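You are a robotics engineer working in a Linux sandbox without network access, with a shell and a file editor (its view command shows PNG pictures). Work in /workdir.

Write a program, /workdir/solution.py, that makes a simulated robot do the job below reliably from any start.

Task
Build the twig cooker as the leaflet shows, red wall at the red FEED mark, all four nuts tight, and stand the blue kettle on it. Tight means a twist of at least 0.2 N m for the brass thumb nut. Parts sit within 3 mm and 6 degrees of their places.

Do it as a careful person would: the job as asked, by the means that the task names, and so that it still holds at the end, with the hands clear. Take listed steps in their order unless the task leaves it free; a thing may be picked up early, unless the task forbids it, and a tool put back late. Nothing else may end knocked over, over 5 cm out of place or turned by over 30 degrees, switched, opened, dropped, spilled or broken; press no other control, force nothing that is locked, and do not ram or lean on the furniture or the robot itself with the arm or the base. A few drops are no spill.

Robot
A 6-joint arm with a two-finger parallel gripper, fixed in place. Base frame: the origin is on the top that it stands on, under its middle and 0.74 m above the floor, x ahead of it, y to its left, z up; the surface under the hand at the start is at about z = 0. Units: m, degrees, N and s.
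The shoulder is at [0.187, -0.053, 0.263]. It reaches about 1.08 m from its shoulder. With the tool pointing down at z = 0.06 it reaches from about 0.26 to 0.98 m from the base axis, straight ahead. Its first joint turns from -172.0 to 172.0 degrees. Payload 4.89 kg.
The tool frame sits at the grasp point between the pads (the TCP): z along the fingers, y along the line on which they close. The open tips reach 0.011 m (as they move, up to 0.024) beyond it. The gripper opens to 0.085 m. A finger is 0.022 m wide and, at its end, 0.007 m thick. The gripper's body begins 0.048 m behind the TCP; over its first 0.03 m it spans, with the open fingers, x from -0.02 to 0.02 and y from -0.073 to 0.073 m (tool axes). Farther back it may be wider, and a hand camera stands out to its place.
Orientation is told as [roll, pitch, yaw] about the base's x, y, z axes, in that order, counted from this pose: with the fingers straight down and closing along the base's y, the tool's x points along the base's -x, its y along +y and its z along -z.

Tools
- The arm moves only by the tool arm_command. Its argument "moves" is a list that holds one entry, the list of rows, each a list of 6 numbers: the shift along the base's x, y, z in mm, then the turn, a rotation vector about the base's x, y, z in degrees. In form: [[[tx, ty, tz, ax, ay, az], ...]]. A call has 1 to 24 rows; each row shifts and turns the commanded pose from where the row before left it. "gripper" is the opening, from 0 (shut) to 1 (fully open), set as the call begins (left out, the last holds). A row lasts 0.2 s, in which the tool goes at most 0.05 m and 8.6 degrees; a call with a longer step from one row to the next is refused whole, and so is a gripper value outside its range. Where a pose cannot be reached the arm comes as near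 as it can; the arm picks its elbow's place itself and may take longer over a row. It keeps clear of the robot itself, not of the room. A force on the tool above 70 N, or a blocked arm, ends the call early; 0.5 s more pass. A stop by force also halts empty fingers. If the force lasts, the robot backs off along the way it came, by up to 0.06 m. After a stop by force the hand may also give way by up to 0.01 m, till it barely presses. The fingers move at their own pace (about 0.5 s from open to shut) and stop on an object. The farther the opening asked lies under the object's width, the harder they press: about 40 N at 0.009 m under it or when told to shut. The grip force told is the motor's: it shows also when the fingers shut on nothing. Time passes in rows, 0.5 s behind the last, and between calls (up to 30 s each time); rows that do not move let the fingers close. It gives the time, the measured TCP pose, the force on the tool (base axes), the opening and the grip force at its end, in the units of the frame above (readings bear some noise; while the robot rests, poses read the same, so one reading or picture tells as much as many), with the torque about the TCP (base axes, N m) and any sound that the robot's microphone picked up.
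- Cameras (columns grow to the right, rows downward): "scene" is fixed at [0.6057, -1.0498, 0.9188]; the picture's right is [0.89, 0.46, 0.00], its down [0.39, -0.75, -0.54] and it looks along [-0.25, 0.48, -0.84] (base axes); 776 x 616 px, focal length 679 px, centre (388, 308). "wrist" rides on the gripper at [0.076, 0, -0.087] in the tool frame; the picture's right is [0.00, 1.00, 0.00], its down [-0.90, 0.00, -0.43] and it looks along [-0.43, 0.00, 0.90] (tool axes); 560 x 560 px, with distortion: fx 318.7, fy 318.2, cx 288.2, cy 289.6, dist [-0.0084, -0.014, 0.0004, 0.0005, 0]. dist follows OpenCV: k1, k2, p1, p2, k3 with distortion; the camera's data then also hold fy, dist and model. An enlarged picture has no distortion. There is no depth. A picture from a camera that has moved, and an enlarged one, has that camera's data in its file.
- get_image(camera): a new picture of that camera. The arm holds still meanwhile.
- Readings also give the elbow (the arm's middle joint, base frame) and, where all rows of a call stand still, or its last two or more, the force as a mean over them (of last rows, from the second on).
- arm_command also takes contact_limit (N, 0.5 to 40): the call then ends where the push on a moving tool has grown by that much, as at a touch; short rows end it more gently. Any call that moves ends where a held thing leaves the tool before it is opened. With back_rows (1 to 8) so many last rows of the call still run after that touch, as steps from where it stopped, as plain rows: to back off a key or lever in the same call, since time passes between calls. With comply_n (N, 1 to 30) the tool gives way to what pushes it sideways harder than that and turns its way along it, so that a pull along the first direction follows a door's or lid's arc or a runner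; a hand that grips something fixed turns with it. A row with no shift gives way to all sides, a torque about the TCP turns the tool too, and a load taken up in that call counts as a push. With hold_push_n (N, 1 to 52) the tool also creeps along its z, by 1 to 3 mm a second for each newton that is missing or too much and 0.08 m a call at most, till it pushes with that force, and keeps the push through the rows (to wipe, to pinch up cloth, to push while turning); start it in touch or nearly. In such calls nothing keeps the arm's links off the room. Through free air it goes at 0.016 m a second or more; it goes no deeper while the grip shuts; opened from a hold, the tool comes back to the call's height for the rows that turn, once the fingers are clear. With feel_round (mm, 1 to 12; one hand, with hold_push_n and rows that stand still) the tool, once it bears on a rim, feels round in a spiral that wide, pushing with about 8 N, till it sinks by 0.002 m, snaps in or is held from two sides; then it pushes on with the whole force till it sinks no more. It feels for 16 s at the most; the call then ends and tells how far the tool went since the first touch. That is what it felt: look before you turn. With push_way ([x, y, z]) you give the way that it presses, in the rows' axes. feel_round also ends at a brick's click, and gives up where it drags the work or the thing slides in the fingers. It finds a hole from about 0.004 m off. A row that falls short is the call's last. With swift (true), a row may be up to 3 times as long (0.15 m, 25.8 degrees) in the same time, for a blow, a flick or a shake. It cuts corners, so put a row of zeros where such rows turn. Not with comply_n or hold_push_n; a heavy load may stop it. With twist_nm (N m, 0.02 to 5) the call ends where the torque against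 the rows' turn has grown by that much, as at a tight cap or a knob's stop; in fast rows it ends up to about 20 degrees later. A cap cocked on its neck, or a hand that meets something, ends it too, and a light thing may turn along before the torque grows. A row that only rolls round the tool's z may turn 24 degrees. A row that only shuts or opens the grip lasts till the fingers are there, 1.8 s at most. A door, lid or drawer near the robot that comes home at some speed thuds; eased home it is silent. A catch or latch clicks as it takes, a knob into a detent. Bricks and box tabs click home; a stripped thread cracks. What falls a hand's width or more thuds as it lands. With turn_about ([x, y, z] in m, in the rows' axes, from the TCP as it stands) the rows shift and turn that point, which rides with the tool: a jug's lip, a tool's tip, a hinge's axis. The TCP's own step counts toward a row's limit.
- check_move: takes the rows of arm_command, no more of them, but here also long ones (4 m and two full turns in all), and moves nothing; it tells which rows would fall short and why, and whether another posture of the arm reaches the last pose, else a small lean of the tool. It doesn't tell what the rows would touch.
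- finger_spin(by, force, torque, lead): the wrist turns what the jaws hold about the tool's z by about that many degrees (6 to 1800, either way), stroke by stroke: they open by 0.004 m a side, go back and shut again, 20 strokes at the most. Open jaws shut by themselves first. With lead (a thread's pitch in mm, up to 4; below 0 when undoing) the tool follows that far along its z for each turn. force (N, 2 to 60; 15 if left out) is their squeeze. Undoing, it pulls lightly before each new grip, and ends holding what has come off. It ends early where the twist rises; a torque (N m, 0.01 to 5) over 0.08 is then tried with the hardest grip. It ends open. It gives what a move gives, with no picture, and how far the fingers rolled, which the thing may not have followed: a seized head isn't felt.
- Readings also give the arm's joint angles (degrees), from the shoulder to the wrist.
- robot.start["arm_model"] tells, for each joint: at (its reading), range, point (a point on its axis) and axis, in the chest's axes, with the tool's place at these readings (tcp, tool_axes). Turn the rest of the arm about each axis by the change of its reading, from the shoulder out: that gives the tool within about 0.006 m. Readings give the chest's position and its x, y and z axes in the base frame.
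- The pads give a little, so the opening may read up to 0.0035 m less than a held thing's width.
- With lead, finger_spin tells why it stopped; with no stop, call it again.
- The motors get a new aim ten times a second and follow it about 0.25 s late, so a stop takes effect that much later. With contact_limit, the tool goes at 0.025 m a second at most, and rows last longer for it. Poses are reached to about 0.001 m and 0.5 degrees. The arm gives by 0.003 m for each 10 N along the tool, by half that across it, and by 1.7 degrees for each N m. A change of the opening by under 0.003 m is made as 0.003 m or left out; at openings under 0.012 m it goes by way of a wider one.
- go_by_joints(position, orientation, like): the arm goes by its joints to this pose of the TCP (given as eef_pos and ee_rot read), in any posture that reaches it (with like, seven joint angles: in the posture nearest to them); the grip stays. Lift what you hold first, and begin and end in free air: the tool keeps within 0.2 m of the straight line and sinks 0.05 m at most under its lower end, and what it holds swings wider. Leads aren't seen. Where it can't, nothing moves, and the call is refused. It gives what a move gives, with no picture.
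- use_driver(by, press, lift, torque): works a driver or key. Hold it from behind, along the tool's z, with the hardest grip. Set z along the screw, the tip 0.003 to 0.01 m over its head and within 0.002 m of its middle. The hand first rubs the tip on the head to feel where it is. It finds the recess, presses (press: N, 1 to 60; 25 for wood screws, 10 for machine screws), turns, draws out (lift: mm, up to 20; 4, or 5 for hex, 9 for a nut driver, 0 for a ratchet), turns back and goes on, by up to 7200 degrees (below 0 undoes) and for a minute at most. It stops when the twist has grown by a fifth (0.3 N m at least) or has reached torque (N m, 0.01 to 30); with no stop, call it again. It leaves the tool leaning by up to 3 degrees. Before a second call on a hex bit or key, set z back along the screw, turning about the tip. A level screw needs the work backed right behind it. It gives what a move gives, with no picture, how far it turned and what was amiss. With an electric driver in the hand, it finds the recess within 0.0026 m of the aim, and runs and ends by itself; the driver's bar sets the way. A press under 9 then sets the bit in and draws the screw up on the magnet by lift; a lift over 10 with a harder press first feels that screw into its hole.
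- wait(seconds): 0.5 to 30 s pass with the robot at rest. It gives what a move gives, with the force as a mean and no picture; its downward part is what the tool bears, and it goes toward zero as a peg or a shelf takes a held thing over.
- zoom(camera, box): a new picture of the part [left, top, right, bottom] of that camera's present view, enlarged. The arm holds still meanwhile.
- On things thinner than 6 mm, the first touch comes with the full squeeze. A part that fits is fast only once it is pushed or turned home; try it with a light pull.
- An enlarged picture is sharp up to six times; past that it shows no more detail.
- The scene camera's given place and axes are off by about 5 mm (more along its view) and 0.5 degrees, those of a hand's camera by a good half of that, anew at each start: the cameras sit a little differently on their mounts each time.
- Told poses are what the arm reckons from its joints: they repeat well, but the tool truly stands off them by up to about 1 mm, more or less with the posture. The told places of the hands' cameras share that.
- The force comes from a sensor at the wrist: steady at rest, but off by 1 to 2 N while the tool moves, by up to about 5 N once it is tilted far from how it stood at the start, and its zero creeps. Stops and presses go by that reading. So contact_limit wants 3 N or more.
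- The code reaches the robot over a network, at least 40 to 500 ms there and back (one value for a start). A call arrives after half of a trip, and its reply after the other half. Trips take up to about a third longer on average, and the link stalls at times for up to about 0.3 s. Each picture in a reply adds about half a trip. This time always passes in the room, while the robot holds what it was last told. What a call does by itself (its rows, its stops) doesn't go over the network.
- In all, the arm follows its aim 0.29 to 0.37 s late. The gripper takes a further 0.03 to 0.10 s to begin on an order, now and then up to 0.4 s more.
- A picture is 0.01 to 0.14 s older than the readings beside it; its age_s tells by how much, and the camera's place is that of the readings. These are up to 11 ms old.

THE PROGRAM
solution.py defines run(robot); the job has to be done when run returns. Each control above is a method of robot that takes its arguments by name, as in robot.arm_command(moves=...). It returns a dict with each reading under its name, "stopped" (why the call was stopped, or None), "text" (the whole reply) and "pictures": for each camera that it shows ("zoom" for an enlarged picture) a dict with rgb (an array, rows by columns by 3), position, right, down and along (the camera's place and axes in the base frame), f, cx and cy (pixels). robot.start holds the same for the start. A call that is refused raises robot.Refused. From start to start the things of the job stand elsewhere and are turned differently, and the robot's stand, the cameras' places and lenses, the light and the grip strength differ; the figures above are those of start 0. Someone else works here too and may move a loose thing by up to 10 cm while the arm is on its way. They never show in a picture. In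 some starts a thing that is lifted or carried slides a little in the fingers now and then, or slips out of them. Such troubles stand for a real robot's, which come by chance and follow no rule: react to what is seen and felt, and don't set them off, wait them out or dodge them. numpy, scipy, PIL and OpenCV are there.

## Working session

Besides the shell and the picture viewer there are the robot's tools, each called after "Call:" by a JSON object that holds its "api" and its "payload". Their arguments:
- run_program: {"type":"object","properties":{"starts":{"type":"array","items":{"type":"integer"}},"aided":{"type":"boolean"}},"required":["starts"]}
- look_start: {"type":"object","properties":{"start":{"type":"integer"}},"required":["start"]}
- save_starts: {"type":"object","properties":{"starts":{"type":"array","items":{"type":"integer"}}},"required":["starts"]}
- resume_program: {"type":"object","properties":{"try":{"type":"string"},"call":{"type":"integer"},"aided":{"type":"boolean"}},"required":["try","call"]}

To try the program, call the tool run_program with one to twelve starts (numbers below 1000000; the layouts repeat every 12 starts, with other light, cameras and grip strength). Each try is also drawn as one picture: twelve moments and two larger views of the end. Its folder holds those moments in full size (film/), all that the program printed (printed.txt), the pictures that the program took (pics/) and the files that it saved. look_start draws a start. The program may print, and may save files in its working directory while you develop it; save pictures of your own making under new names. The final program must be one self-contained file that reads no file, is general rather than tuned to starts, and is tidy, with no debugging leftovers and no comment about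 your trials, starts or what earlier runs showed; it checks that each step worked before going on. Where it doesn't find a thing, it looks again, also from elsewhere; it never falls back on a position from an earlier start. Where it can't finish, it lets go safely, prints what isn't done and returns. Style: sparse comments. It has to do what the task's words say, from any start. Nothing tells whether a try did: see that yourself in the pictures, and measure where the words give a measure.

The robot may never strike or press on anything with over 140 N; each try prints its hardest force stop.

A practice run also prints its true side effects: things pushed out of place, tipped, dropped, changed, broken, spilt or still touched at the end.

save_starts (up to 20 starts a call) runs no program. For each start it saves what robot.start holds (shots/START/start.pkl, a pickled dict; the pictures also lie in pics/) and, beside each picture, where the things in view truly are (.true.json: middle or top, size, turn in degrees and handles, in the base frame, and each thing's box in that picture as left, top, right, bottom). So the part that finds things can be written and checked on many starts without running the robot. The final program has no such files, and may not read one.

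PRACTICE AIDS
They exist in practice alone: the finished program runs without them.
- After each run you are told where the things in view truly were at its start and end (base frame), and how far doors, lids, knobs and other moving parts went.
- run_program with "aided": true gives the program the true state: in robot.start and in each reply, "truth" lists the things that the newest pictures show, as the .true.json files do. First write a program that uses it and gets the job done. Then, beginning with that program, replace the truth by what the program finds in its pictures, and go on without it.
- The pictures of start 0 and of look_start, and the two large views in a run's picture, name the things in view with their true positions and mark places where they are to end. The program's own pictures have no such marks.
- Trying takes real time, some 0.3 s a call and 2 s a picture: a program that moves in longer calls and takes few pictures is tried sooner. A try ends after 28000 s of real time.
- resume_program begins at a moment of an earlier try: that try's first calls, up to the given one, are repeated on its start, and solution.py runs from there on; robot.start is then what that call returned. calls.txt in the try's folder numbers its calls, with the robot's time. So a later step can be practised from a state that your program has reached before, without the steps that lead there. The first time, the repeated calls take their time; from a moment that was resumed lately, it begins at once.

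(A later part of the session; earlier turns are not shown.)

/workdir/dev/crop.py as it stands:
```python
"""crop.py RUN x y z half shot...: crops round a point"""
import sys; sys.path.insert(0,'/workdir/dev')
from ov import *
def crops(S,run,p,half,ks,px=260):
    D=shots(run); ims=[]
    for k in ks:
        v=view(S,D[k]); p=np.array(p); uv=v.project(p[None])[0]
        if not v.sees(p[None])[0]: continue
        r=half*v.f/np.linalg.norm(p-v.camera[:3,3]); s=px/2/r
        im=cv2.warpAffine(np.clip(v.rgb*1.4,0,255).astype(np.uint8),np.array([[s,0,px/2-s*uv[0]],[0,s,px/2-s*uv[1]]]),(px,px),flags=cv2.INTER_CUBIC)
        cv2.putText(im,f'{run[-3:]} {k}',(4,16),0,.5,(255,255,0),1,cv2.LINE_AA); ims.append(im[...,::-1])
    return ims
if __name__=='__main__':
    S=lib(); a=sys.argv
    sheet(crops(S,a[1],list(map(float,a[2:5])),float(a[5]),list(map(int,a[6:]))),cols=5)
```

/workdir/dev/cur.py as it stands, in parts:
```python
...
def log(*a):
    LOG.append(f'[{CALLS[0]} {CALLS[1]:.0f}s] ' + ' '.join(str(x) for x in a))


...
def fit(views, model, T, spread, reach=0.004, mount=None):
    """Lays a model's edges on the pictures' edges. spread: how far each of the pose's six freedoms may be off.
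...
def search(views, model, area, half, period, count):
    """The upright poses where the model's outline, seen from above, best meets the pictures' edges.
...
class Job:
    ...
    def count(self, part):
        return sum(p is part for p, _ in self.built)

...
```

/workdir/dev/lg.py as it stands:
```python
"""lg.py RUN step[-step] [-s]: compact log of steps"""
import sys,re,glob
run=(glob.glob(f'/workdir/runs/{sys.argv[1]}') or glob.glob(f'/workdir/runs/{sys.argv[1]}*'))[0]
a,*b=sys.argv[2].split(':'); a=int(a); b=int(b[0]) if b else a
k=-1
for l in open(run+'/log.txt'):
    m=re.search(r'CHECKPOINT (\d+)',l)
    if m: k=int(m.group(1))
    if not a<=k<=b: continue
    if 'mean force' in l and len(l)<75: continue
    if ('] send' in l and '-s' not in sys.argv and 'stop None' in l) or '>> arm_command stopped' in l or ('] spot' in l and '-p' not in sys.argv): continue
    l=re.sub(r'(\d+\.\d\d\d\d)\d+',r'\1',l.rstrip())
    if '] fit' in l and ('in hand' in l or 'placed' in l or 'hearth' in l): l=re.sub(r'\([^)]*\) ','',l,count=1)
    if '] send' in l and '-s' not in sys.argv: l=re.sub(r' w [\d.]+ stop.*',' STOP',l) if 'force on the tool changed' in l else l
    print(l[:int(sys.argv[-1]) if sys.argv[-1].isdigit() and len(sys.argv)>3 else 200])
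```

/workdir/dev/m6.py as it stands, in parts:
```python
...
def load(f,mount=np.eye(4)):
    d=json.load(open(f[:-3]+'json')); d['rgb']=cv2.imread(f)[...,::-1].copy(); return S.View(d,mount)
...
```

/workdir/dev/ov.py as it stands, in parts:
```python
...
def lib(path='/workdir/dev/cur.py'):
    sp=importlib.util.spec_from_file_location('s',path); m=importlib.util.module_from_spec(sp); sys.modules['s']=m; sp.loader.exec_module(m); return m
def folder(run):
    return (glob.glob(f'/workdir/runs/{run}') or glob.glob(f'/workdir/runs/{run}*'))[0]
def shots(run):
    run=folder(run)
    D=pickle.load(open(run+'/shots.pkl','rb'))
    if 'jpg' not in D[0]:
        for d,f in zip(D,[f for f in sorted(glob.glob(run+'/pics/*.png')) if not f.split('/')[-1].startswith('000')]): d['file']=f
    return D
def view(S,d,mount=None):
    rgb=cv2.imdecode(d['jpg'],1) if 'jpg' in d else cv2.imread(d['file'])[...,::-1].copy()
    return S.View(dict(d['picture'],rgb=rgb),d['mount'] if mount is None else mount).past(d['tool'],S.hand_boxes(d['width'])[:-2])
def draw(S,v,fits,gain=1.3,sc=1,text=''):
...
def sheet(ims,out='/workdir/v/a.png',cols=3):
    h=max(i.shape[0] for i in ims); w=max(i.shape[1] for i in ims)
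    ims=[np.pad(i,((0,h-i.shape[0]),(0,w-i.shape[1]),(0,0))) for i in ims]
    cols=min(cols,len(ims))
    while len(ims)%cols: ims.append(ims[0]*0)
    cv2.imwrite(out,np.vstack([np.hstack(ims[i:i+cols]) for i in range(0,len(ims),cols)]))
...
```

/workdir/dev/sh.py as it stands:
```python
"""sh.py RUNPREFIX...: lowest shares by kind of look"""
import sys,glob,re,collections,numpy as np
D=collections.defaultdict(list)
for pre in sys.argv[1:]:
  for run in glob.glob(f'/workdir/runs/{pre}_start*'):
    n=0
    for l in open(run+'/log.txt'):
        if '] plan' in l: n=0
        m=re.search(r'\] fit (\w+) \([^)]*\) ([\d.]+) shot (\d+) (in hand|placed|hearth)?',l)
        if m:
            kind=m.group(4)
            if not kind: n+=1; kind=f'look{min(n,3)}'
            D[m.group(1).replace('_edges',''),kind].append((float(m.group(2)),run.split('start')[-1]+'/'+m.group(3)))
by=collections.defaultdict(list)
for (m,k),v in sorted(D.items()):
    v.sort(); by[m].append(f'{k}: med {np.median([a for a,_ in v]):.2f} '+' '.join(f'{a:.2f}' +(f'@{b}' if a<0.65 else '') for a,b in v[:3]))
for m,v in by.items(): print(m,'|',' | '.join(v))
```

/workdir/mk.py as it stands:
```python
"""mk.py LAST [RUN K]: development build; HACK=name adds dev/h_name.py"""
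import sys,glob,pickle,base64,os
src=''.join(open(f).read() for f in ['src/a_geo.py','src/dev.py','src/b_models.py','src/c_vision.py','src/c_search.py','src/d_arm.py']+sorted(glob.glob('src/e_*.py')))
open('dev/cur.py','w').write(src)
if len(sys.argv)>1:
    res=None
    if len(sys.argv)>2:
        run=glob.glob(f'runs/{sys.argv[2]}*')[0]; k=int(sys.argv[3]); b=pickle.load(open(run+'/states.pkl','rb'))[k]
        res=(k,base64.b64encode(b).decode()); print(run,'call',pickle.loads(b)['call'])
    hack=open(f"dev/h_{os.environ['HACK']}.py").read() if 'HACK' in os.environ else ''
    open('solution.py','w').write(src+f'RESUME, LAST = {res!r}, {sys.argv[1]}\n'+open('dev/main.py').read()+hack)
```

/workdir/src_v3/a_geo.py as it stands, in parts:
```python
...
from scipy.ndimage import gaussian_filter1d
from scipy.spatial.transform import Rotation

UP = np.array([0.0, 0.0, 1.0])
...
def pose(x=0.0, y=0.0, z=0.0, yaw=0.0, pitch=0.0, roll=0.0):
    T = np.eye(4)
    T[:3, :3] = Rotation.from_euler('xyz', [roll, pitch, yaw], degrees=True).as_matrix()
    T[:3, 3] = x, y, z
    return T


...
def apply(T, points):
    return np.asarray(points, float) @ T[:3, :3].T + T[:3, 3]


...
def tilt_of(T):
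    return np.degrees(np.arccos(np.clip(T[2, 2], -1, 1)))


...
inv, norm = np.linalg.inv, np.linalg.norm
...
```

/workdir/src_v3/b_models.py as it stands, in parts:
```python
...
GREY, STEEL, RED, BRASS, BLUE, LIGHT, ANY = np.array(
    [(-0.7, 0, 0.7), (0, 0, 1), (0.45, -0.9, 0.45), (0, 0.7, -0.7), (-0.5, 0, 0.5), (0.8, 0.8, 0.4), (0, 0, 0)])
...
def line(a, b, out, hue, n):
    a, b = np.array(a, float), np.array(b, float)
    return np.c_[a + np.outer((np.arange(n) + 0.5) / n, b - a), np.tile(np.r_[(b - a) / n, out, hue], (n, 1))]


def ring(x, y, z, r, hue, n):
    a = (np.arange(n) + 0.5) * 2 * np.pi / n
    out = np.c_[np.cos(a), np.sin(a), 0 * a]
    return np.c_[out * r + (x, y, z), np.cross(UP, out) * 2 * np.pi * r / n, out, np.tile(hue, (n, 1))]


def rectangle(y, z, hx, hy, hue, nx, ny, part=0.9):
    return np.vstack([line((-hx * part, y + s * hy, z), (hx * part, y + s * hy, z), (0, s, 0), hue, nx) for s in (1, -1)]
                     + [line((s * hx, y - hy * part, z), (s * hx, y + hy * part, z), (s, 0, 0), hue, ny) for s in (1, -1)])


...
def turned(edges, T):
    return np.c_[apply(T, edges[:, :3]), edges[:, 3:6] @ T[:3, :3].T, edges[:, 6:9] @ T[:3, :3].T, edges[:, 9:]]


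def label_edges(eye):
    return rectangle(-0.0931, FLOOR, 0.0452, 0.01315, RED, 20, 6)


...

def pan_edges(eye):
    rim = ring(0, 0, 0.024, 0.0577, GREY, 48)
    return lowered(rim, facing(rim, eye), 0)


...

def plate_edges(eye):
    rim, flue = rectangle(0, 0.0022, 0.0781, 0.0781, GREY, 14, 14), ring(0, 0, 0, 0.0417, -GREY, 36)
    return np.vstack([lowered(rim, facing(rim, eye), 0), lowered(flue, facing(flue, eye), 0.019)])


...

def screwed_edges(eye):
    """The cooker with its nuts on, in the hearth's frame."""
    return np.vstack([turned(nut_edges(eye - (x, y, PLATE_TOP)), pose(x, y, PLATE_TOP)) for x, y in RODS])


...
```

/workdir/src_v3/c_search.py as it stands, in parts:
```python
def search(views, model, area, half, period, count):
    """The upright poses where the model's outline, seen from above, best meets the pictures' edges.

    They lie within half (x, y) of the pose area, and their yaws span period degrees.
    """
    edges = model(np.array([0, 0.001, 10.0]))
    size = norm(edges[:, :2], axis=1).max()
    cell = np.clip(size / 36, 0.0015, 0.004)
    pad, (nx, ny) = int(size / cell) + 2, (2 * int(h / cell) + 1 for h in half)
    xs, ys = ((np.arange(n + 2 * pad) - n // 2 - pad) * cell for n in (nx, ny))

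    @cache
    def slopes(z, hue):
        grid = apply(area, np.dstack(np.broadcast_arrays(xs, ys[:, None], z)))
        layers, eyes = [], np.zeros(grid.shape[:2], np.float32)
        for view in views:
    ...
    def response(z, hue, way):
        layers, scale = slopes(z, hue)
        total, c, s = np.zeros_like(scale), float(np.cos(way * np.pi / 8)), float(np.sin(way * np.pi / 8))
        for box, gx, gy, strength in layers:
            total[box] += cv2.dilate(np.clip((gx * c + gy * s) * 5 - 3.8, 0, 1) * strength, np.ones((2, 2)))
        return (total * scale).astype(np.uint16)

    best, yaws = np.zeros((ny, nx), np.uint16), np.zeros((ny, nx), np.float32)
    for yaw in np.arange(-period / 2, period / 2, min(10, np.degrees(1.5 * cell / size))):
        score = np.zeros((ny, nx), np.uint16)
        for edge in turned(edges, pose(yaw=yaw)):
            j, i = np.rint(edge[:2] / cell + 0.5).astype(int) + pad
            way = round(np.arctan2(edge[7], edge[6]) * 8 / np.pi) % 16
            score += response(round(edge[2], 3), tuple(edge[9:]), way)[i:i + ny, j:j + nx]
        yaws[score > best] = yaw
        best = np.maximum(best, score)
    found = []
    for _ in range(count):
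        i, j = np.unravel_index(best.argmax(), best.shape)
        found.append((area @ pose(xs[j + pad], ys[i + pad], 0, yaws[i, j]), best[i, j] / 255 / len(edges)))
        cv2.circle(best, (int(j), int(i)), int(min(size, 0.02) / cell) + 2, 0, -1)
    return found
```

View /workdir/v/a.png

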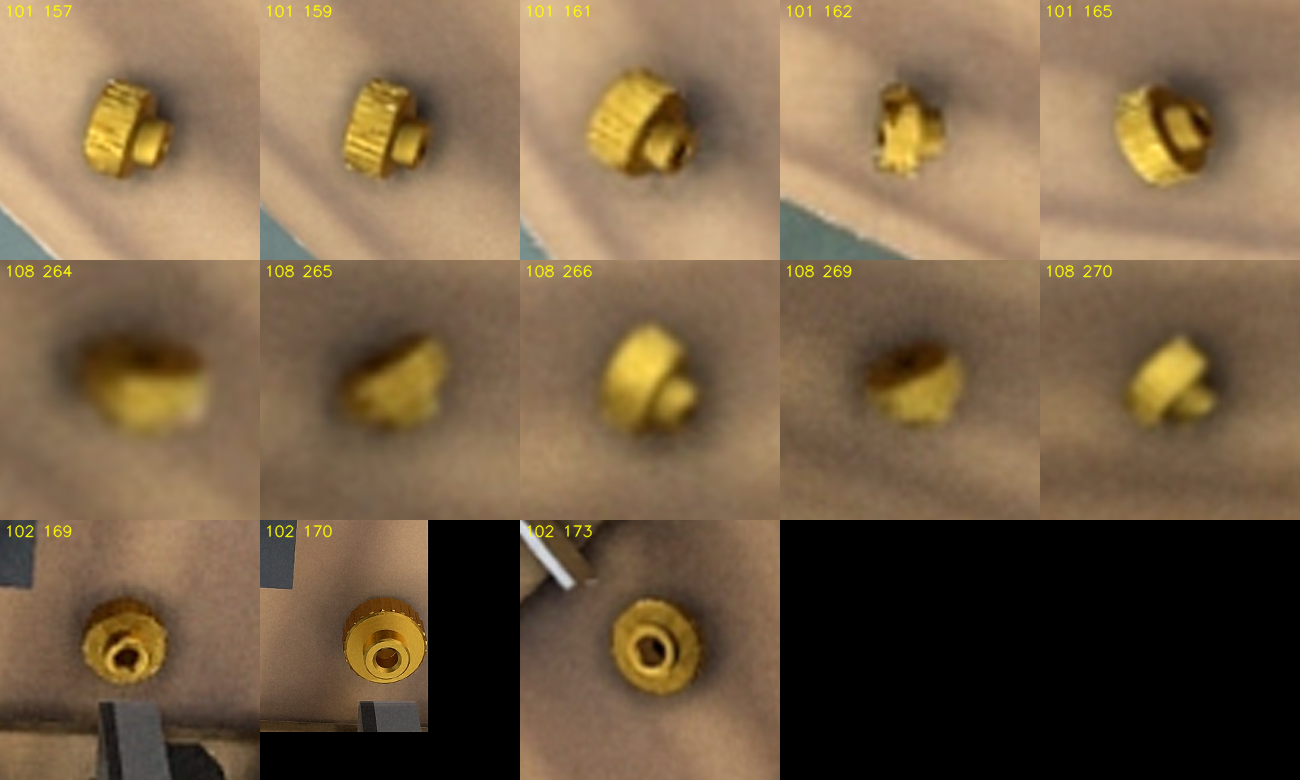

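View /workdir/start0/pics/000_scene.png

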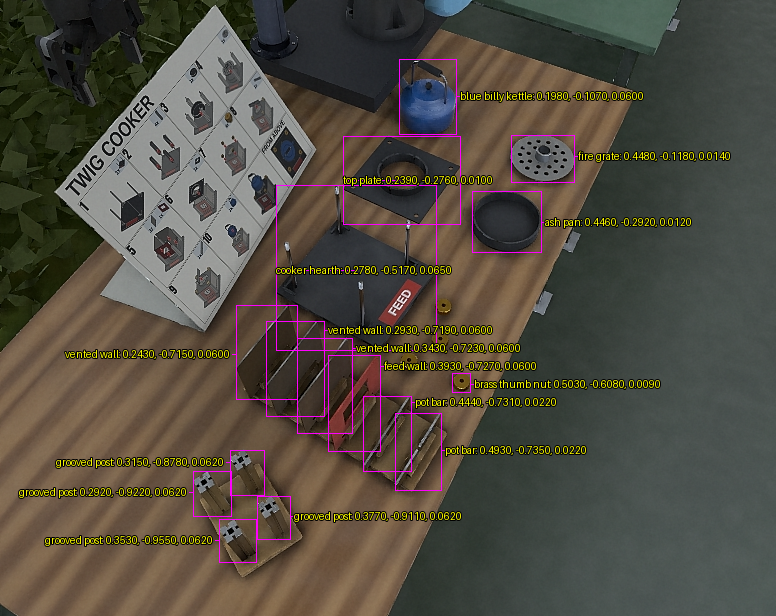

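```bash
cd /workdir && grep -h "DROP\|FINAL" runs/021_start*/log.txt | grep -v "pan\|grate\|plate\|kettle" | sed 's/^\[[0-9 s]*\] //' | awk '{print}' | python -c "
import sys,re,ast
for l in sys.stdin:
    if 'FINAL' in l: print(l.strip()); continue
    m=re.search(r'shot \d+ (\[.*\])',l)
    if not m: print(l[:100].strip()); continue
    T=[t for t in ast.literal_eval(m.group(1)) if 2<t[2]<178]
    if T: print(l.split('from')[0], re.search(r'shot \d+',l).group(0), T)
"
```

```text
DROP post carry 2  shot 15 [([0.265, -0.8, 0.016], -94.0, 83)]
DROP post carry 1  shot 20 [([0.265, -0.8, 0.016], -94.0, 83)]
DROP post carry 1  shot 25 [([0.425, -0.843, 0.01], 167.0, 90), ([0.265, -0.8, 0.016], -94.0, 83)]
DROP post carry 1  shot 30 [([0.373, -1.02, 0.01], -22.0, 90), ([0.425, -0.843, 0.01], 167.0, 90), ([0.265, -0.8, 0.016], -94.0, 83)]
DROP vented wall carry 2  shot 35 [([0.292, -0.716, 0.06], 85.0, 3), ([0.235, -0.655, 0.059], 85.0, 10)]
DROP vented wall rise 0.118  shot 40 [([0.344, -0.723, 0.06], 85.0, 3), ([0.319, -0.718, 0.072], 85.0, 34), ([0.234, -0.655, 0.059], 85.0, 10)]
DROP failed vented wall the arm did not get to [ 0.347 -0.72   0.105]: stopped in row 7: the force o
DROP feed wall rise 0.067  shot 47 [([0.369, -0.725, 0.073], 85.0, 28), ([0.344, -0.723, 0.06], 85.0, 3), ([0.319, -0.718, 0.072], 85.0, 34), ([0.234, -0.654, 0.059], 85.0, 10)]
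DROP bar with its notch down carry 2  shot 52 [([0.471, -0.708, 0.012], 86.0, 90)]
DROP bar with its notch down carry 2  shot 57 [([0.471, -0.708, 0.012], 86.0, 90)]
FINAL SURVEY 85
DROP vented wall rise 0.076  shot 35 [([0.18, -0.765, 0.018], 82.0, 110)]
DROP vented wall carry 0  shot 40 [([0.338, -0.763, 0.06], 92.0, 3), ([0.313, -0.761, 0.072], 92.0, 34), ([0.18, -0.765, 0.018], 82.0, 110)]
DROP failed vented wall the arm did not get to [ 0.34  -0.761  0.105]: stopped in row 7: the force o
DROP feed wall rise 0.139  shot 47 [([0.338, -0.763, 0.06], 92.0, 3), ([0.313, -0.761, 0.072], 92.0, 34), ([0.18, -0.765, 0.018], 82.0, 110)]
DROP failed bar with its notch down the arm did not get to [ 0.436 -0.781  0.046]: stopped in row 7:
FINAL SURVEY 85
DROP vented wall carry 1  shot 35 [([0.235, -0.304, 0.06], 3.0, 3), ([0.246, -0.279, 0.072], 3.0, 34)]
DROP failed vented wall the arm did not get to [ 0.234 -0.307  0.105]: stopped in row 6: the force o
DROP vented wall rise 0.080  shot 42 [([0.235, -0.304, 0.06], 3.0, 3), ([0.246, -0.279, 0.072], 3.0, 34)]
DROP feed wall rise 0.042  shot 47 [([0.235, -0.304, 0.06], 3.0, 3), ([0.246, -0.279, 0.072], 3.0, 34)]
DROP failed bar with its notch down the arm did not get to [ 0.264 -0.452  0.045]: stopped in row 7:
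FINAL SURVEY 85
DROP failed post the arm did not get to [ 0.363 -0.187  0.105]: stopped in row 4: the force on the t
DROP vented wall rise 0.043  shot 32 [([0.361, 0.009, 0.06], 37.0, 3), ([0.346, 0.029, 0.072], 37.0, 34)]
DROP failed vented wall the arm did not get to [0.363 0.007 0.106]: stopped in row 6: the force on t
DROP vented wall rise 0.059  shot 39 [([0.361, 0.009, 0.06], 37.0, 3), ([0.346, 0.029, 0.072], 37.0, 34)]
DROP feed wall rise 0.053  shot 44 [([0.404, -0.048, 0.072], 37.0, 34), ([0.389, -0.028, 0.06], 37.0, 3), ([0.361, 0.009, 0.06], 37.0, 3), ([0.346, 0.029, 0.072], 37.0, 34)]
DROP bar with its notch down rise 0.112  shot 54 [([0.463, -0.126, 0.012], 37.0, 90)]
DROP failed nut the arm did not get to [ 0.646 -0.005  0.029]: stopped in row 7: the force on the to
FINAL SURVEY 82
DROP vented wall rise 0.105  shot 35 [([0.294, 0.099, 0.007], 44.0, 96)]
DROP vented wall rise 0.126  shot 40 [([0.371, 0.018, 0.06], 44.0, 3), ([0.294, 0.099, 0.007], 44.0, 96)]
DROP vented wall rise 0.143  shot 45 [([0.386, 0.003, 0.072], 44.0, 34), ([0.368, 0.021, 0.06], 44.0, 3), ([0.294, 0.099, 0.007], 44.0, 96)]
DROP feed wall carry 1  shot 50 [([0.45, -0.043, 0.03], 45.0, 80), ([0.386, 0.003, 0.072], 44.0, 34), ([0.368, 0.02, 0.06], 44.0, 3), ([0.294, 0.099, 0.007], 44.0, 96)]
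DROP bar with its notch down carry 2  shot 55 [([0.474, -0.09, 0.022], 44.0, 173)]
DROP failed bar with its notch down the arm did not get to [ 0.491 -0.076  0.046]: stopped in row 9:
DROP nut rise 0.080  shot 87 [([0.628, 0.048, 0.013], 29.0, 90)]
FINAL SURVEY 88
DROP post carry 1  shot 15 [([0.319, -0.78, 0.02], 98.0, 79)]
DROP post rise 0.103  shot 20 [([0.319, -0.781, 0.02], 98.0, 79)]
DROP post rise 0.056  shot 25 [([0.319, -0.781, 0.02], 98.0, 79)]
DROP post carry 2  shot 30 [([0.374, -0.959, 0.018], -5.0, 98), ([0.319, -0.781, 0.02], 98.0, 79)]
DROP vented wall carry 0  shot 35 [([0.282, -0.733, 0.06], 98.0, 3), ([0.257, -0.736, 0.072], 98.0, 34)]
DROP failed vented wall the arm did not get to [ 0.284 -0.733  0.105]: stopped in row 6: the force o
DROP vented wall carry 1  shot 42 [([0.305, -0.712, 0.073], 98.0, 28), ([0.282, -0.733, 0.06], 98.0, 3), ([0.257, -0.736, 0.072], 98.0, 34)]
DROP feed wall rise 0.055  shot 47 [([0.305, -0.712, 0.073], 98.0, 28), ([0.282, -0.733, 0.06], 98.0, 3), ([0.257, -0.736, 0.072], 98.0, 34)]
DROP failed bar with its notch down the arm did not get to [ 0.431 -0.733  0.047]: stopped in row 8:
FINAL SURVEY 85
```

```bash
cd /workdir && python - <<'E'
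import sys; sys.path.insert(0,'dev')
from ov import *
S=lib(); ims=[]
for r,k in (('120',85),('121',85),('122',85),('123',82),('125',88),('127',85)):
    D=shots('021_start'+r)
    # the survey view that sees the rack best
    import pickle
    best=None
    for j in range(k,k+4):
        v=view(S,D[j]); 
        ims.append(cv2.resize(draw(S,v,[],text=f'{r} {j}'),None,fx=.6,fy=.6,interpolation=cv2.INTER_AREA)) if j>=k+2 else None
sheet(ims,cols=4)
E
```

```text
(no output)
```

View /workdir/v/a.png

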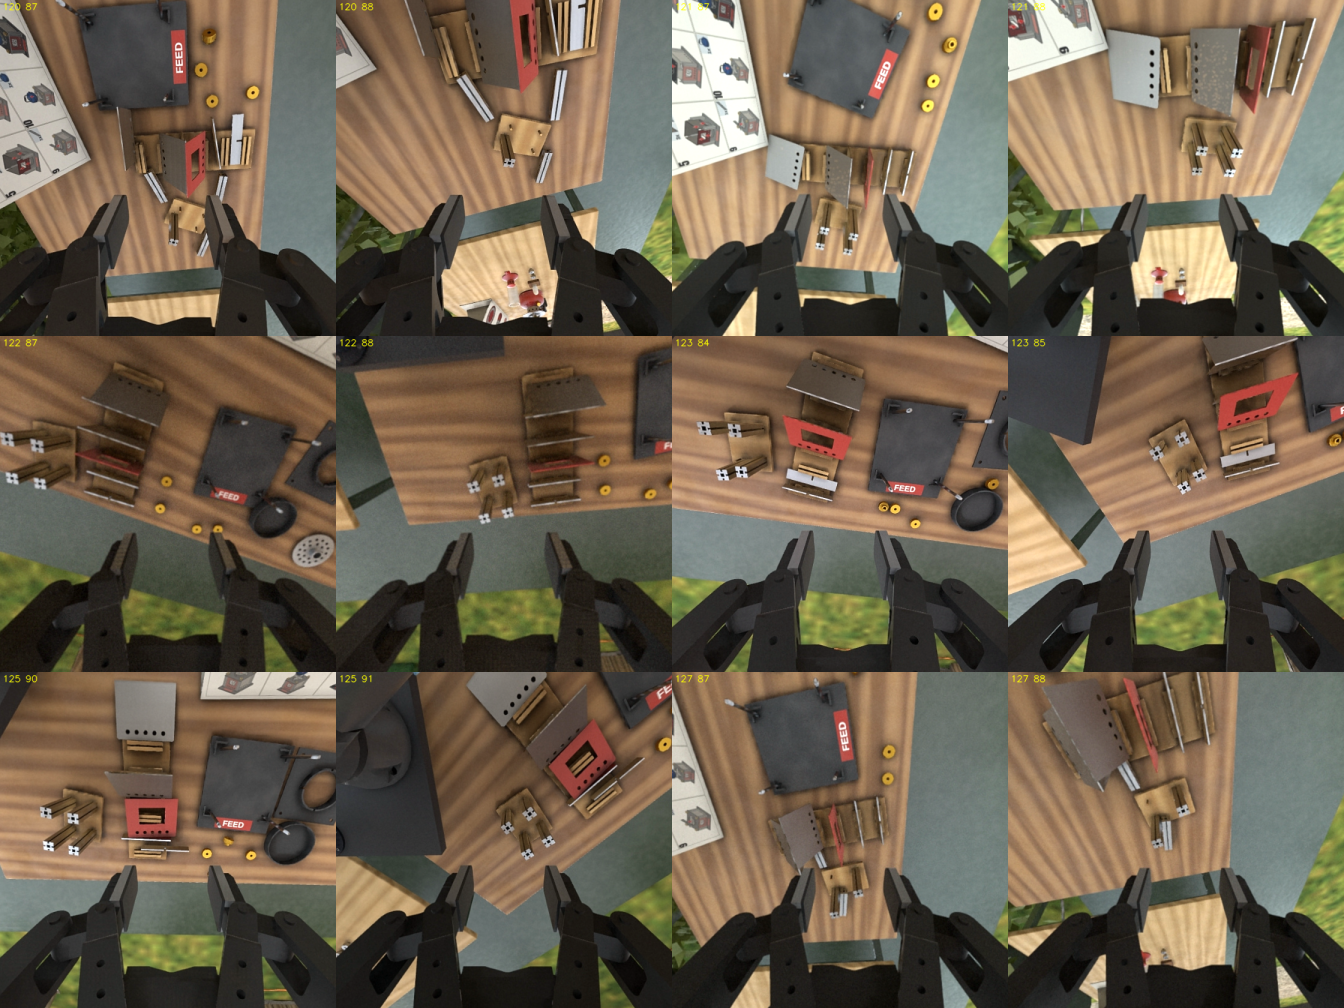

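```bash
cd /workdir && python - <<'E'
import glob,re
for run in sorted(glob.glob('runs/0*_start*')):
    if run[5:8] in('021',): continue
    try: L=open(run+'/log.txt').read().split('\n')
    except: continue
    for i,l in enumerate(L):
        if '] send' in l and ('left the' in l or 'leaves' in l or 'slipped' in l or 'lost' in l):
            nxt=[x.split('TROUBLE ')[1][:40] for x in L[i:i+150] if 'TROUBLE' in x][:3]
            plan=[x for x in L[:i] if '] plan' in x][-1:]
            print(run[5:], plan[0].split('plan ')[1][:12] if plan else '', re.search(r'\} (\[[^\]]*\])',l).group(1), nxt)
E
grep -h "] send" runs/020_start101/log.txt | grep -v "stop None" | grep -v "force on the tool\|torque" | cut -c1-300 | head -3
```

```text
012_start28 post 2.45 (2 [ 0.3158 -0.8989  0.1438] ['stopped in row 8: the held thing left th']
012_start30 grate 0.26 ( [ 0.4165 -0.127   0.1957] ['the arm did not get to [ 0.417 -0.127  0']
012_start33 post 0.08 (0 [ 0.2037 -0.8601  0.1479] ['the arm did not get to [ 0.204 -0.86   0']
020_start101 nut 3.08 (0. [ 0.6154 -0.0134  0.1879] ['the arm did not get to [ 0.615 -0.013  0']
020_start101 nut 3.06 (0. [0.6997 0.067  0.1872] ['the arm did not get to [0.7   0.067 0.18', 'the nut is not where it was', 'the nut is not to be found']
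020_start102 post 4.6 (3. [ 0.3836 -0.8892  0.144 ] ['stopped in row 8: the held thing left th', 'the arm did not get to [ 0.312 -0.522  0', 'the grate is not where it was']
020_start102 grate 0.26 ( [ 0.4243 -0.2338  0.1975] ['the arm did not get to [ 0.312 -0.522  0', 'the grate is not where it was']
020_start102 nut 2.89 (0. [ 0.3965 -0.5824  0.189 ] ['the arm did not get to [ 0.383 -0.578  0', 'the nut is not in its place', 'the nut is not on its rod']
020_start103 nut 2.97 (0. [ 0.4973 -0.6126  0.1895] ['the arm did not get to [ 0.497 -0.613  0', 'the nut is not where it was', 'the arm did not get to [ 0.479 -0.706  0']
020_start103 bar with its [ 0.4787 -0.706   0.2088] ['the arm did not get to [ 0.479 -0.706  0', 'the bar with its notch up is not where i']
020_start104 ash pan 7.53 [ 0.4775 -0.2924  0.1534] ['the arm did not get to [ 0.477 -0.292  0']
020_start107 vented wall  [ 0.2436 -0.7448  0.1453] ['stopped in row 8: the held thing left th', 'the vented wall is not in its place', 'the vented wall is not in its place']
020_start108 nut 2.84 (0. [ 0.4454 -0.5565  0.0653] ['stopped in row 8: the held thing left th', 'the nut is not where it was']
[337 605s] send 6 {} [ 0.6154 -0.0134  0.1879] F [ 0.1  0.2 -0.4] M [-0.01, 0.02, 0.0] w 0.0 stop stopped in row 6: the held thing left the tool; the commanded pose is now the measured one
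[508 957s] send 6 {} [0.6997 0.067  0.1872] F [-0.3  0.  -0.6] M [0.01, -0.02, -0.01] w 0.0 stop stopped in row 6: the held thing left the tool; the commanded pose is now the measured one
```

```bash
cd /workdir && python dev/sh.py 015 020 | cut -c1-420; python dev/lg.py 020_start102 11:14 | grep -A12 "not where\|TROUBLE the arm" | grep "fit nut" | cut -c1-150 | head
```

```text
bar | look1: med 1.00 0.34@103/191 0.95 1.00 | look2: med 1.00 0.93 0.95 0.98 | look3: med 1.00 0.86 0.89 0.91 | placed: med 1.00 0.91 0.95 0.95
base | look1: med 0.94 0.68 0.77 0.80
closed | hearth: med 0.94 0.78 0.79 0.80
feed_wall | look1: med 1.00 0.80 0.86 0.86 | look2: med 1.00 0.43@46/84 0.52@46/91 0.76 | look3: med 1.00 0.76 0.77 0.78 | placed: med 1.00 0.77 0.80 0.83
grate | in hand: med 0.96 0.53@107/55 0.53@107/56 0.54@107/58 | look1: med 0.98 0.12@102/60 0.96 0.96 | look2: med 0.97 0.06@29/52 0.91 0.92 | look3: med 0.94 0.84 0.92 0.93 | placed: med 1.00 0.87 0.88 0.94
hearth | hearth: med 0.91 0.73 0.73 0.74 | look2: med 0.95 0.92 0.93 0.93
held_bar | in hand: med 1.00 0.84 0.85 0.87
held_post | in hand: med 0.96 0.73 0.73 0.74 | placed: med 0.94 0.82 0.83 0.83
held_wall | in hand: med 0.97 0.75 0.75 0.75
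kettle | in hand: med 0.83 0.72 0.75 0.76 | look1: med 0.88 0.67 0.69 0.75 | look2: med 0.85 0.69 0.70 0.72 | look3: med 0.82 0.66 0.70 0.71 | placed: med 0.86 0.81 0.82 0.82
near_plate | in hand: med 0.86 0.75 0.76 0.78 | placed: med 0.86 0.79 0.79 0.79
nut | in hand: med 1.00 0.62@102/181 0.69 0.71 | look1: med 0.96 0.00@101/158 0.00@103/163 0.12@108/120 | look2: med 1.00 0.00@26/133 0.00@37/134 0.50@102/179 | look3: med 1.00 0.54@102/180 0.71 0.88 | placed: med 1.00 0.05@102/172 0.08@102/170 0.08@102/171
pan | look1: med 1.00 1.00 1.00 1.00 | look2: med 1.00 0.09@103/45 0.89 0.94 | look3: med 0.96 0.87 0.91 0.91
pan_rim | in hand: med 0.87 0.72 0.73 0.74 | placed: med 0.92 0.86 0.88 0.89
plate | look1: med 1.00 0.99 1.00 1.00 | look2: med 0.96 0.90 0.90 0.90 | look3: med 0.81 0.73 0.75 0.76
post | look1: med 1.00 0.88 0.92 0.96 | look2: med 0.92 0.75 0.78 0.78 | look3: med 1.00 0.69 0.72 0.75
rod | hearth: med 1.00 0.00@102/184 0.00@111/121 0.90
screwed | hearth: med 1.00 1.00 1.00 1.00
wall | look1: med 1.00 0.77 0.91 0.95 | look2: med 1.00 0.82 0.86 0.86 | look3: med 0.95 0.75 0.77 0.80 | placed: med 1.00 0.15@107/77 0.15@107/78 0.20@107/76
[539 1054s] fit nut_edges 0.08 shot 170 placed (0.81 0.05 5.36 | -0.00 0.01 -0.00) TRUE [  53.6  -75.5 -120.8] tilt 180
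[541 1058s] fit nut_edges 0.08 shot 171 placed (0.37 0.47 5.02 | -0.01 0.00 0.00) TRUE [  54.2  -75.3 -120.4] tilt 180
[543 1061s] fit nut_edges 0.05 shot 172 placed (0.36 0.46 5.00 | -0.01 0.00 0.00) TRUE [  54.2  -75.3 -120.4] tilt 180
[556 1088s] fit nut_edges (434.49 -652.04 -0.14 | 0.00 -0.00 91.06) 0.74 shot 178  TRUE [ 2.5 -1.   0.1] tilt 180
[559 1096s] fit nut_edges (433.96 -650.81 -0.04 | 0.00 -0.00 91.06) 0.5 shot 179  TRUE [ 3.  -2.2  0. ] tilt 180
```

```bash
cd /workdir && python - <<'E'
import sys; sys.path.insert(0,'dev')
from crop import *
S=lib()
ims=crops(S,'021_start123',(0.346,0.029,0.072),0.09,[32,39,84,85],330)+crops(S,'021_start123',(0.404,-0.048,0.072),0.09,[44,84],330)+crops(S,'021_start120',(0.33,-0.91,0.02),0.1,[30,88],330)
sheet(ims,cols=4)
E
```

```text
(no output)
```

View /workdir/v/a.png

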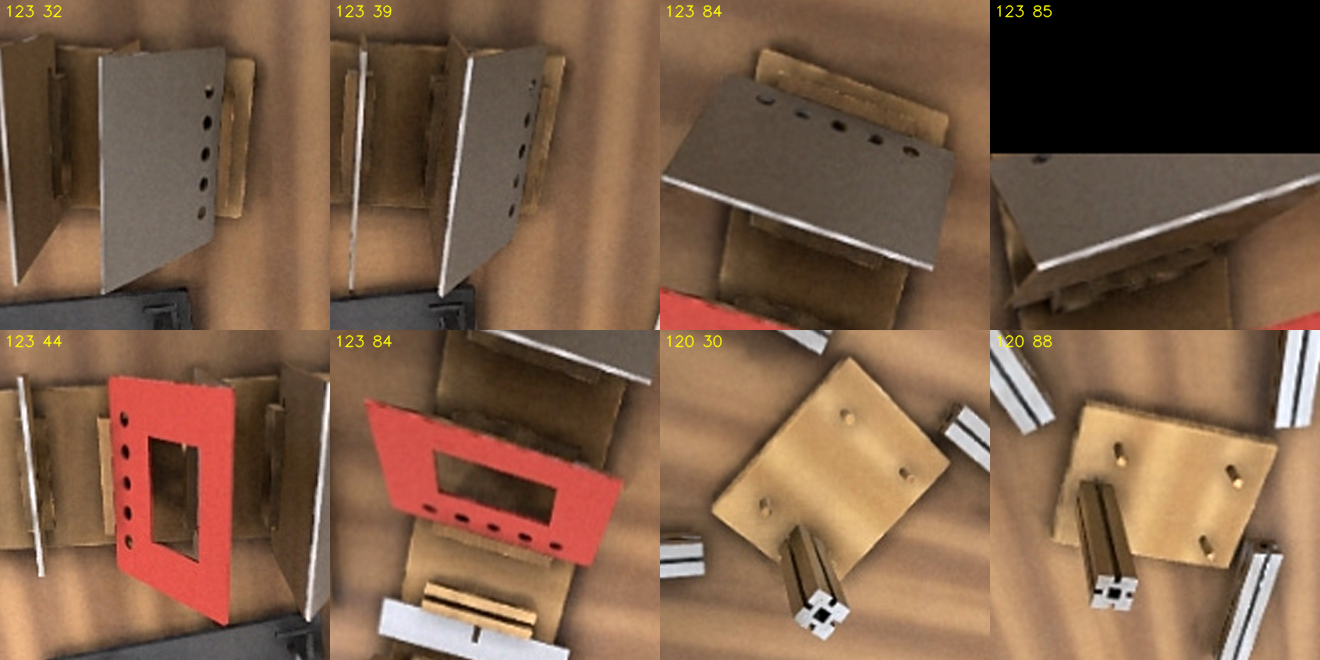

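```bash
cd /workdir && python - <<'E'
import re
def sub(path, old, new, n=1):
    s=open(path).read(); assert s.count(old)>=1, (path, old[:60]); assert n==0 or s.count(old)==n, (path, old[:60], s.count(old))
    open(path,'w').write(s.replace(old,new))
sub('src/a_geo.py','from scipy.spatial.transform','from scipy.spatial import ConvexHull, KDTree\nfrom scipy.spatial.transform')
sub('src/b_models.py','''def label_edges(eye):''','''def posed(model, T):
    return lambda eye: turned(model(apply(inv(T), eye)), T)


def silhouette(solids, hue, eye):
    """The common outline of convex solids, each given by its corners."""
    axes = np.linalg.svd([solids[0].mean(0) - eye])[2]

    def flat(points):
        q = (points - eye) @ axes.T
        return q[:, 1:] / q[:, :1]

    hulls, edges = [ConvexHull(flat(corners)) for corners in solids], []
    for corners, hull in zip(solids, hulls):
        for a, b in corners[hull.simplices]:
            out = np.cross(b - a, a - eye)
            edges.append(line(a, b, out * np.sign(out @ (a - corners.mean(0))) / norm(out), hue, int(norm(b - a) / 0.004) + 1))
    edges = np.vstack(edges)
    depths = [(flat(edges[:, :3]) @ hull.equations[:, :2].T + hull.equations[:, 2]).max(1) for hull in hulls]
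    return edges[np.min(depths, axis=0) > -1e-9]


def label_edges(eye):''')
sub('src/b_models.py','''def pan_edges(eye):''','''def fallen_post_edges(eye):
    """A post with a side up."""
    return turned(np.vstack([rectangle(y, 0.01, 0.05, 0.0042, STEEL, 12, 2) for y in (-0.0058, 0.0058)]), pose(z=0.05, pitch=90))


def pan_edges(eye):''')
sub('src/b_models.py','''def plate_edges(eye):''','''def fallen_wall_edges(eye, hue=GREY, crest=STEEL):
    ends = [line((s * 0.0582, 0, 0.005), (s * 0.0582, 0, 0.094), (s, 0, 0), hue, 10) for s in (1, -1)]
    return np.vstack([line((-0.052, 0, 0), (0.052, 0, 0), (0, 0, -1), hue, 12),
                      line((-0.052, 0, 0.0995), (0.052, 0, 0.0995), (0, 0, 1), crest, 12), *ends])


def fallen_feed_wall_edges(eye):
    return fallen_wall_edges(eye, RED, RED)


def plate_edges(eye):''')
sub('src/b_models.py','''def screwed_edges(eye):''','''def fallen_nut_edges(eye):
    head, neck = (np.vstack([ring(0, 0, z, r, ANY, 20)[:, :3] for z in ends]) for r, ends in ((0.0121, (0.008, 0.018)), (0.006, (0, 0.008))))
    edges, slant = [silhouette([head, neck], BRASS, eye)], (eye[2] - 0.009) / norm(eye)
    if abs(slant) > 0.4:
        edges.append(ring(0, 0, 0.018 * (slant > 0), 0.00333, -BRASS, 10))
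    return np.vstack(edges)


def screwed_edges(eye):''')
sub('src/c_search.py','''    edges = model(np.array([0, 0.001, 10.0]))
''','''    edges = model(np.array([0, 0.001, 10.0]))
    edges = edges[edges[:, 9:].any(1)]
''')
sub('src/c_search.py','''            way = round(np.arctan2(edge[7], edge[6]) * 8 / np.pi) % 16
            score += response(round(edge[2], 3), tuple(edge[9:]), way)[i:i + ny, j:j + nx]''','''            out = np.cross(edge[3:6], UP)
            out *= np.sign(out @ edge[6:9])
            way = round(np.arctan2(out[1], out[0]) * 8 / np.pi) % 16
            score += response(round(edge[2], 3), tuple(edge[9:]), way)[i:i + ny, j:j + nx]''')
E
python mk.py; cat > dev/f1.py <<'E'
import sys,time; sys.path.insert(0,'/workdir/dev')
from ov import *
import pickle
S=lib(); pose=S.pose
LY=dict(nut=(S.fallen_nut_edges,[pose(z=0.012,pitch=-90)@pose(z=-0.011),pose(z=0.018,pitch=180),pose(z=0.0048,pitch=-53)],0.009),
 post=(S.fallen_post_edges,[pose(z=z,pitch=-90)@pose(z=-0.05) for z in (0.01,0.022)],0.05),
 wall=(S.fallen_wall_edges,[pose(z=0.072,roll=34)@pose(z=-0.0495)],0.0495),
 feed=(S.fallen_feed_wall_edges,[pose(z=0.072,roll=34)@pose(z=-0.0495)],0.0495))
def hearth(run):
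    st=pickle.load(open(folder(run)+'/states.pkl','rb')); return pickle.loads(st[max(st)])['hearth']
def test(run,ks,kind,truth):
    D=shots(run); views=[view(S,D[k]) for k in ks]; model,lies,h=LY[kind]; found=[]; t0=time.time()
    H=hearth(run)
    for n,A in enumerate(lies):
        m=S.posed(model,A)
        for T,score in S.search(views,m,H,(0.65,0.5),360,5):
            T,s0=S.fit(views,m,T,S.ON_TABLE,0.006)
            T,share=S.fit(views,model,T@A,(0.004,0.004,0.004,6,6,0.01),0.005)
            c=S.apply(T,(0,0,h)); found.append((share+score/2,share,s0,score,n,c,S.tilt_of(T),min(S.norm(c-t) for t in truth)))
    print(run,kind,f'{time.time()-t0:.0f}s')
    for f in sorted(found,key=lambda f:-f[0])[:6]: print('   ',*(f'{v:.2f}' for v in f[:4]),f[4],f[5].round(3),round(f[6]),'OK %.1f'%(f[7]*1000) if f[7]<0.02 else '')
if __name__=='__main__':
  w=sys.argv[1]
  if w=='nut':
    test('020_start101',range(161,165),'nut',[(0.675,-0.028,0.012)])
    test('020_start108',range(263,267),'nut',[(0.459,-0.543,0.012)])
    test('021_start125',range(88,92),'nut',[(0.628,0.048,0.013)])
  if w=='post':
    test('021_start120',range(85,89),'post',[(0.373,-1.02,0.01),(0.425,-0.843,0.01),(0.265,-0.8,0.016)])
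    test('021_start127',range(85,89),'post',[(0.374,-0.959,0.018),(0.319,-0.781,0.02)])
  if w=='wall':
    test('021_start121',range(85,89),'wall',[(0.313,-0.761,0.072)])
    test('021_start122',range(85,89),'wall',[(0.246,-0.279,0.072)])
    test('021_start123',range(82,86),'wall',[(0.346,0.029,0.072)])
    test('021_start123',range(82,86),'feed',[(0.404,-0.048,0.072)])
    test('021_start125',range(88,92),'wall',[(0.386,0.003,0.072)])
E
python dev/f1.py nut & python dev/f1.py post > /tmp/p.txt; wait; cat /tmp/p.txt; python dev/f1.py wall
```

```text
020_start101 nut 10s
    1.23 0.89 0.87 0.68 0 [ 0.676 -0.028  0.012] 93 OK 1.2
    0.98 0.69 0.57 0.58 2 [ 0.677 -0.03   0.008] 56 OK 4.9
    0.86 0.68 0.62 0.36 2 [0.777 0.589 0.011] 49 
    0.83 0.53 0.51 0.61 0 [0.366 0.015 0.012] 85 
    0.82 0.53 0.53 0.58 0 [0.354 0.004 0.016] 85 
    0.79 0.52 0.51 0.54 0 [0.329 0.052 0.011] 95 
020_start108 nut 10s
    1.01 0.73 0.70 0.54 0 [ 0.46  -0.544  0.013] 81 OK 1.7
    0.98 0.71 0.55 0.53 2 [ 0.46  -0.544  0.012] 69 OK 1.4
    0.85 0.68 0.57 0.34 2 [ 0.119 -0.483  0.013] 45 
    0.77 0.45 0.40 0.63 2 [ 0.11  -0.479  0.012] 50 
    0.70 0.37 0.38 0.67 1 [ 0.112 -0.483  0.012] 177 
    0.61 0.41 0.38 0.41 0 [ 0.11  -0.475  0.014] 84 
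021_start125 nut 10s
    1.37 0.87 0.67 0.99 2 [ 0.621 -0.013  0.014] 39 
    1.30 0.83 0.62 0.94 2 [0.704 0.065 0.009] 28 
    1.29 0.77 0.55 1.05 1 [ 0.618 -0.012  0.015] 160 
    1.27 0.79 0.51 0.95 1 [0.702 0.067 0.014] 164 
    1.17 0.68 0.68 0.98 2 [ 0.685 -0.053  0.008] 52 
    1.13 0.84 0.86 0.59 0 [0.629 0.048 0.012] 92 OK 1.3
021_start120 post 3s
    1.49 1.00 1.00 0.99 0 [ 0.426 -0.842  0.011] 90 OK 1.9
    1.49 1.00 1.00 0.99 0 [ 0.373 -1.018  0.012] 90 OK 2.4
    1.48 1.00 0.92 0.96 0 [ 0.264 -0.8    0.017] 96 OK 1.0
    1.46 1.00 0.91 0.93 1 [ 0.264 -0.8    0.017] 84 OK 1.3
    1.46 1.00 0.92 0.92 1 [ 0.426 -0.841  0.012] 90 OK 2.3
    1.45 1.00 0.91 0.91 1 [ 0.373 -1.017  0.013] 90 OK 4.2
021_start127 post 3s
    1.43 0.99 0.86 0.88 0 [ 0.372 -0.959  0.018] 82 OK 1.6
    1.42 0.99 0.92 0.86 1 [ 0.372 -0.959  0.017] 98 OK 1.7
    1.19 0.87 0.79 0.64 0 [ 0.373 -0.953  0.018] 89 OK 6.4
    1.14 0.80 0.80 0.67 1 [ 0.374 -0.939  0.023] 87 
    1.07 0.74 0.77 0.65 0 [ 0.371 -0.974  0.019] 86 OK 15.4
    1.00 0.69 0.69 0.62 1 [ 0.37  -0.983  0.023] 89 
021_start121 wall 3s
    1.33 0.97 0.97 0.73 0 [ 0.312 -0.761  0.074] 35 OK 2.2
    0.87 0.58 0.59 0.58 0 [ 0.461 -0.753  0.075] 34 
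    0.77 0.52 0.52 0.50 0 [ 0.313 -0.787  0.072] 35 
    0.70 0.45 0.41 0.49 0 [ 0.124 -0.367  0.072] 35 
    0.69 0.45 0.42 0.50 0 [ 0.228 -0.265  0.066] 36 
021_start122 wall 3s
    1.12 0.82 0.72 0.60 0 [ 0.246 -0.279  0.073] 35 OK 1.5
    0.70 0.49 0.39 0.43 0 [ 0.23  -0.376  0.077] 32 
    0.61 0.35 0.27 0.53 0 [ 0.685 -0.189  0.077] 31 
    0.58 0.36 0.29 0.43 0 [ 0.858 -0.3    0.07 ] 39 
    0.49 0.26 0.22 0.46 0 [ 0.421 -0.286  0.071] 35 
021_start123 wall 3s
    1.25 0.91 0.74 0.68 0 [0.346 0.028 0.075] 35 OK 3.3
    0.78 0.52 0.34 0.51 0 [ 0.139 -0.358  0.074] 30 
    0.77 0.50 0.29 0.54 0 [0.606 0.316 0.077] 29 
    0.76 0.51 0.50 0.49 0 [ 0.442 -0.116  0.073] 33 
    0.53 0.28 0.19 0.50 0 [0.726 0.454 0.065] 38 
021_start123 feed 3s
    1.42 1.00 0.96 0.83 0 [ 0.404 -0.048  0.073] 35 OK 1.1
    0.72 0.48 0.47 0.48 0 [ 0.383 -0.064  0.075] 34 
    0.70 0.46 0.42 0.48 0 [ 0.424 -0.033  0.077] 34 
    0.64 0.46 0.32 0.37 0 [0.598 0.048 0.073] 30 
    0.56 0.39 0.35 0.33 0 [ 0.439 -0.022  0.076] 35 
021_start125 wall 3s
    1.13 0.81 0.58 0.63 0 [0.387 0.003 0.072] 36 OK 1.6
    0.74 0.50 0.31 0.48 0 [0.404 0.019 0.073] 36 
    0.66 0.43 0.41 0.46 0 [0.628 0.304 0.071] 33 
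    0.65 0.39 0.39 0.51 0 [0.286 0.11  0.071] 34 
    0.56 0.32 0.27 0.49 0 [0.698 0.32  0.06 ] 35 
```

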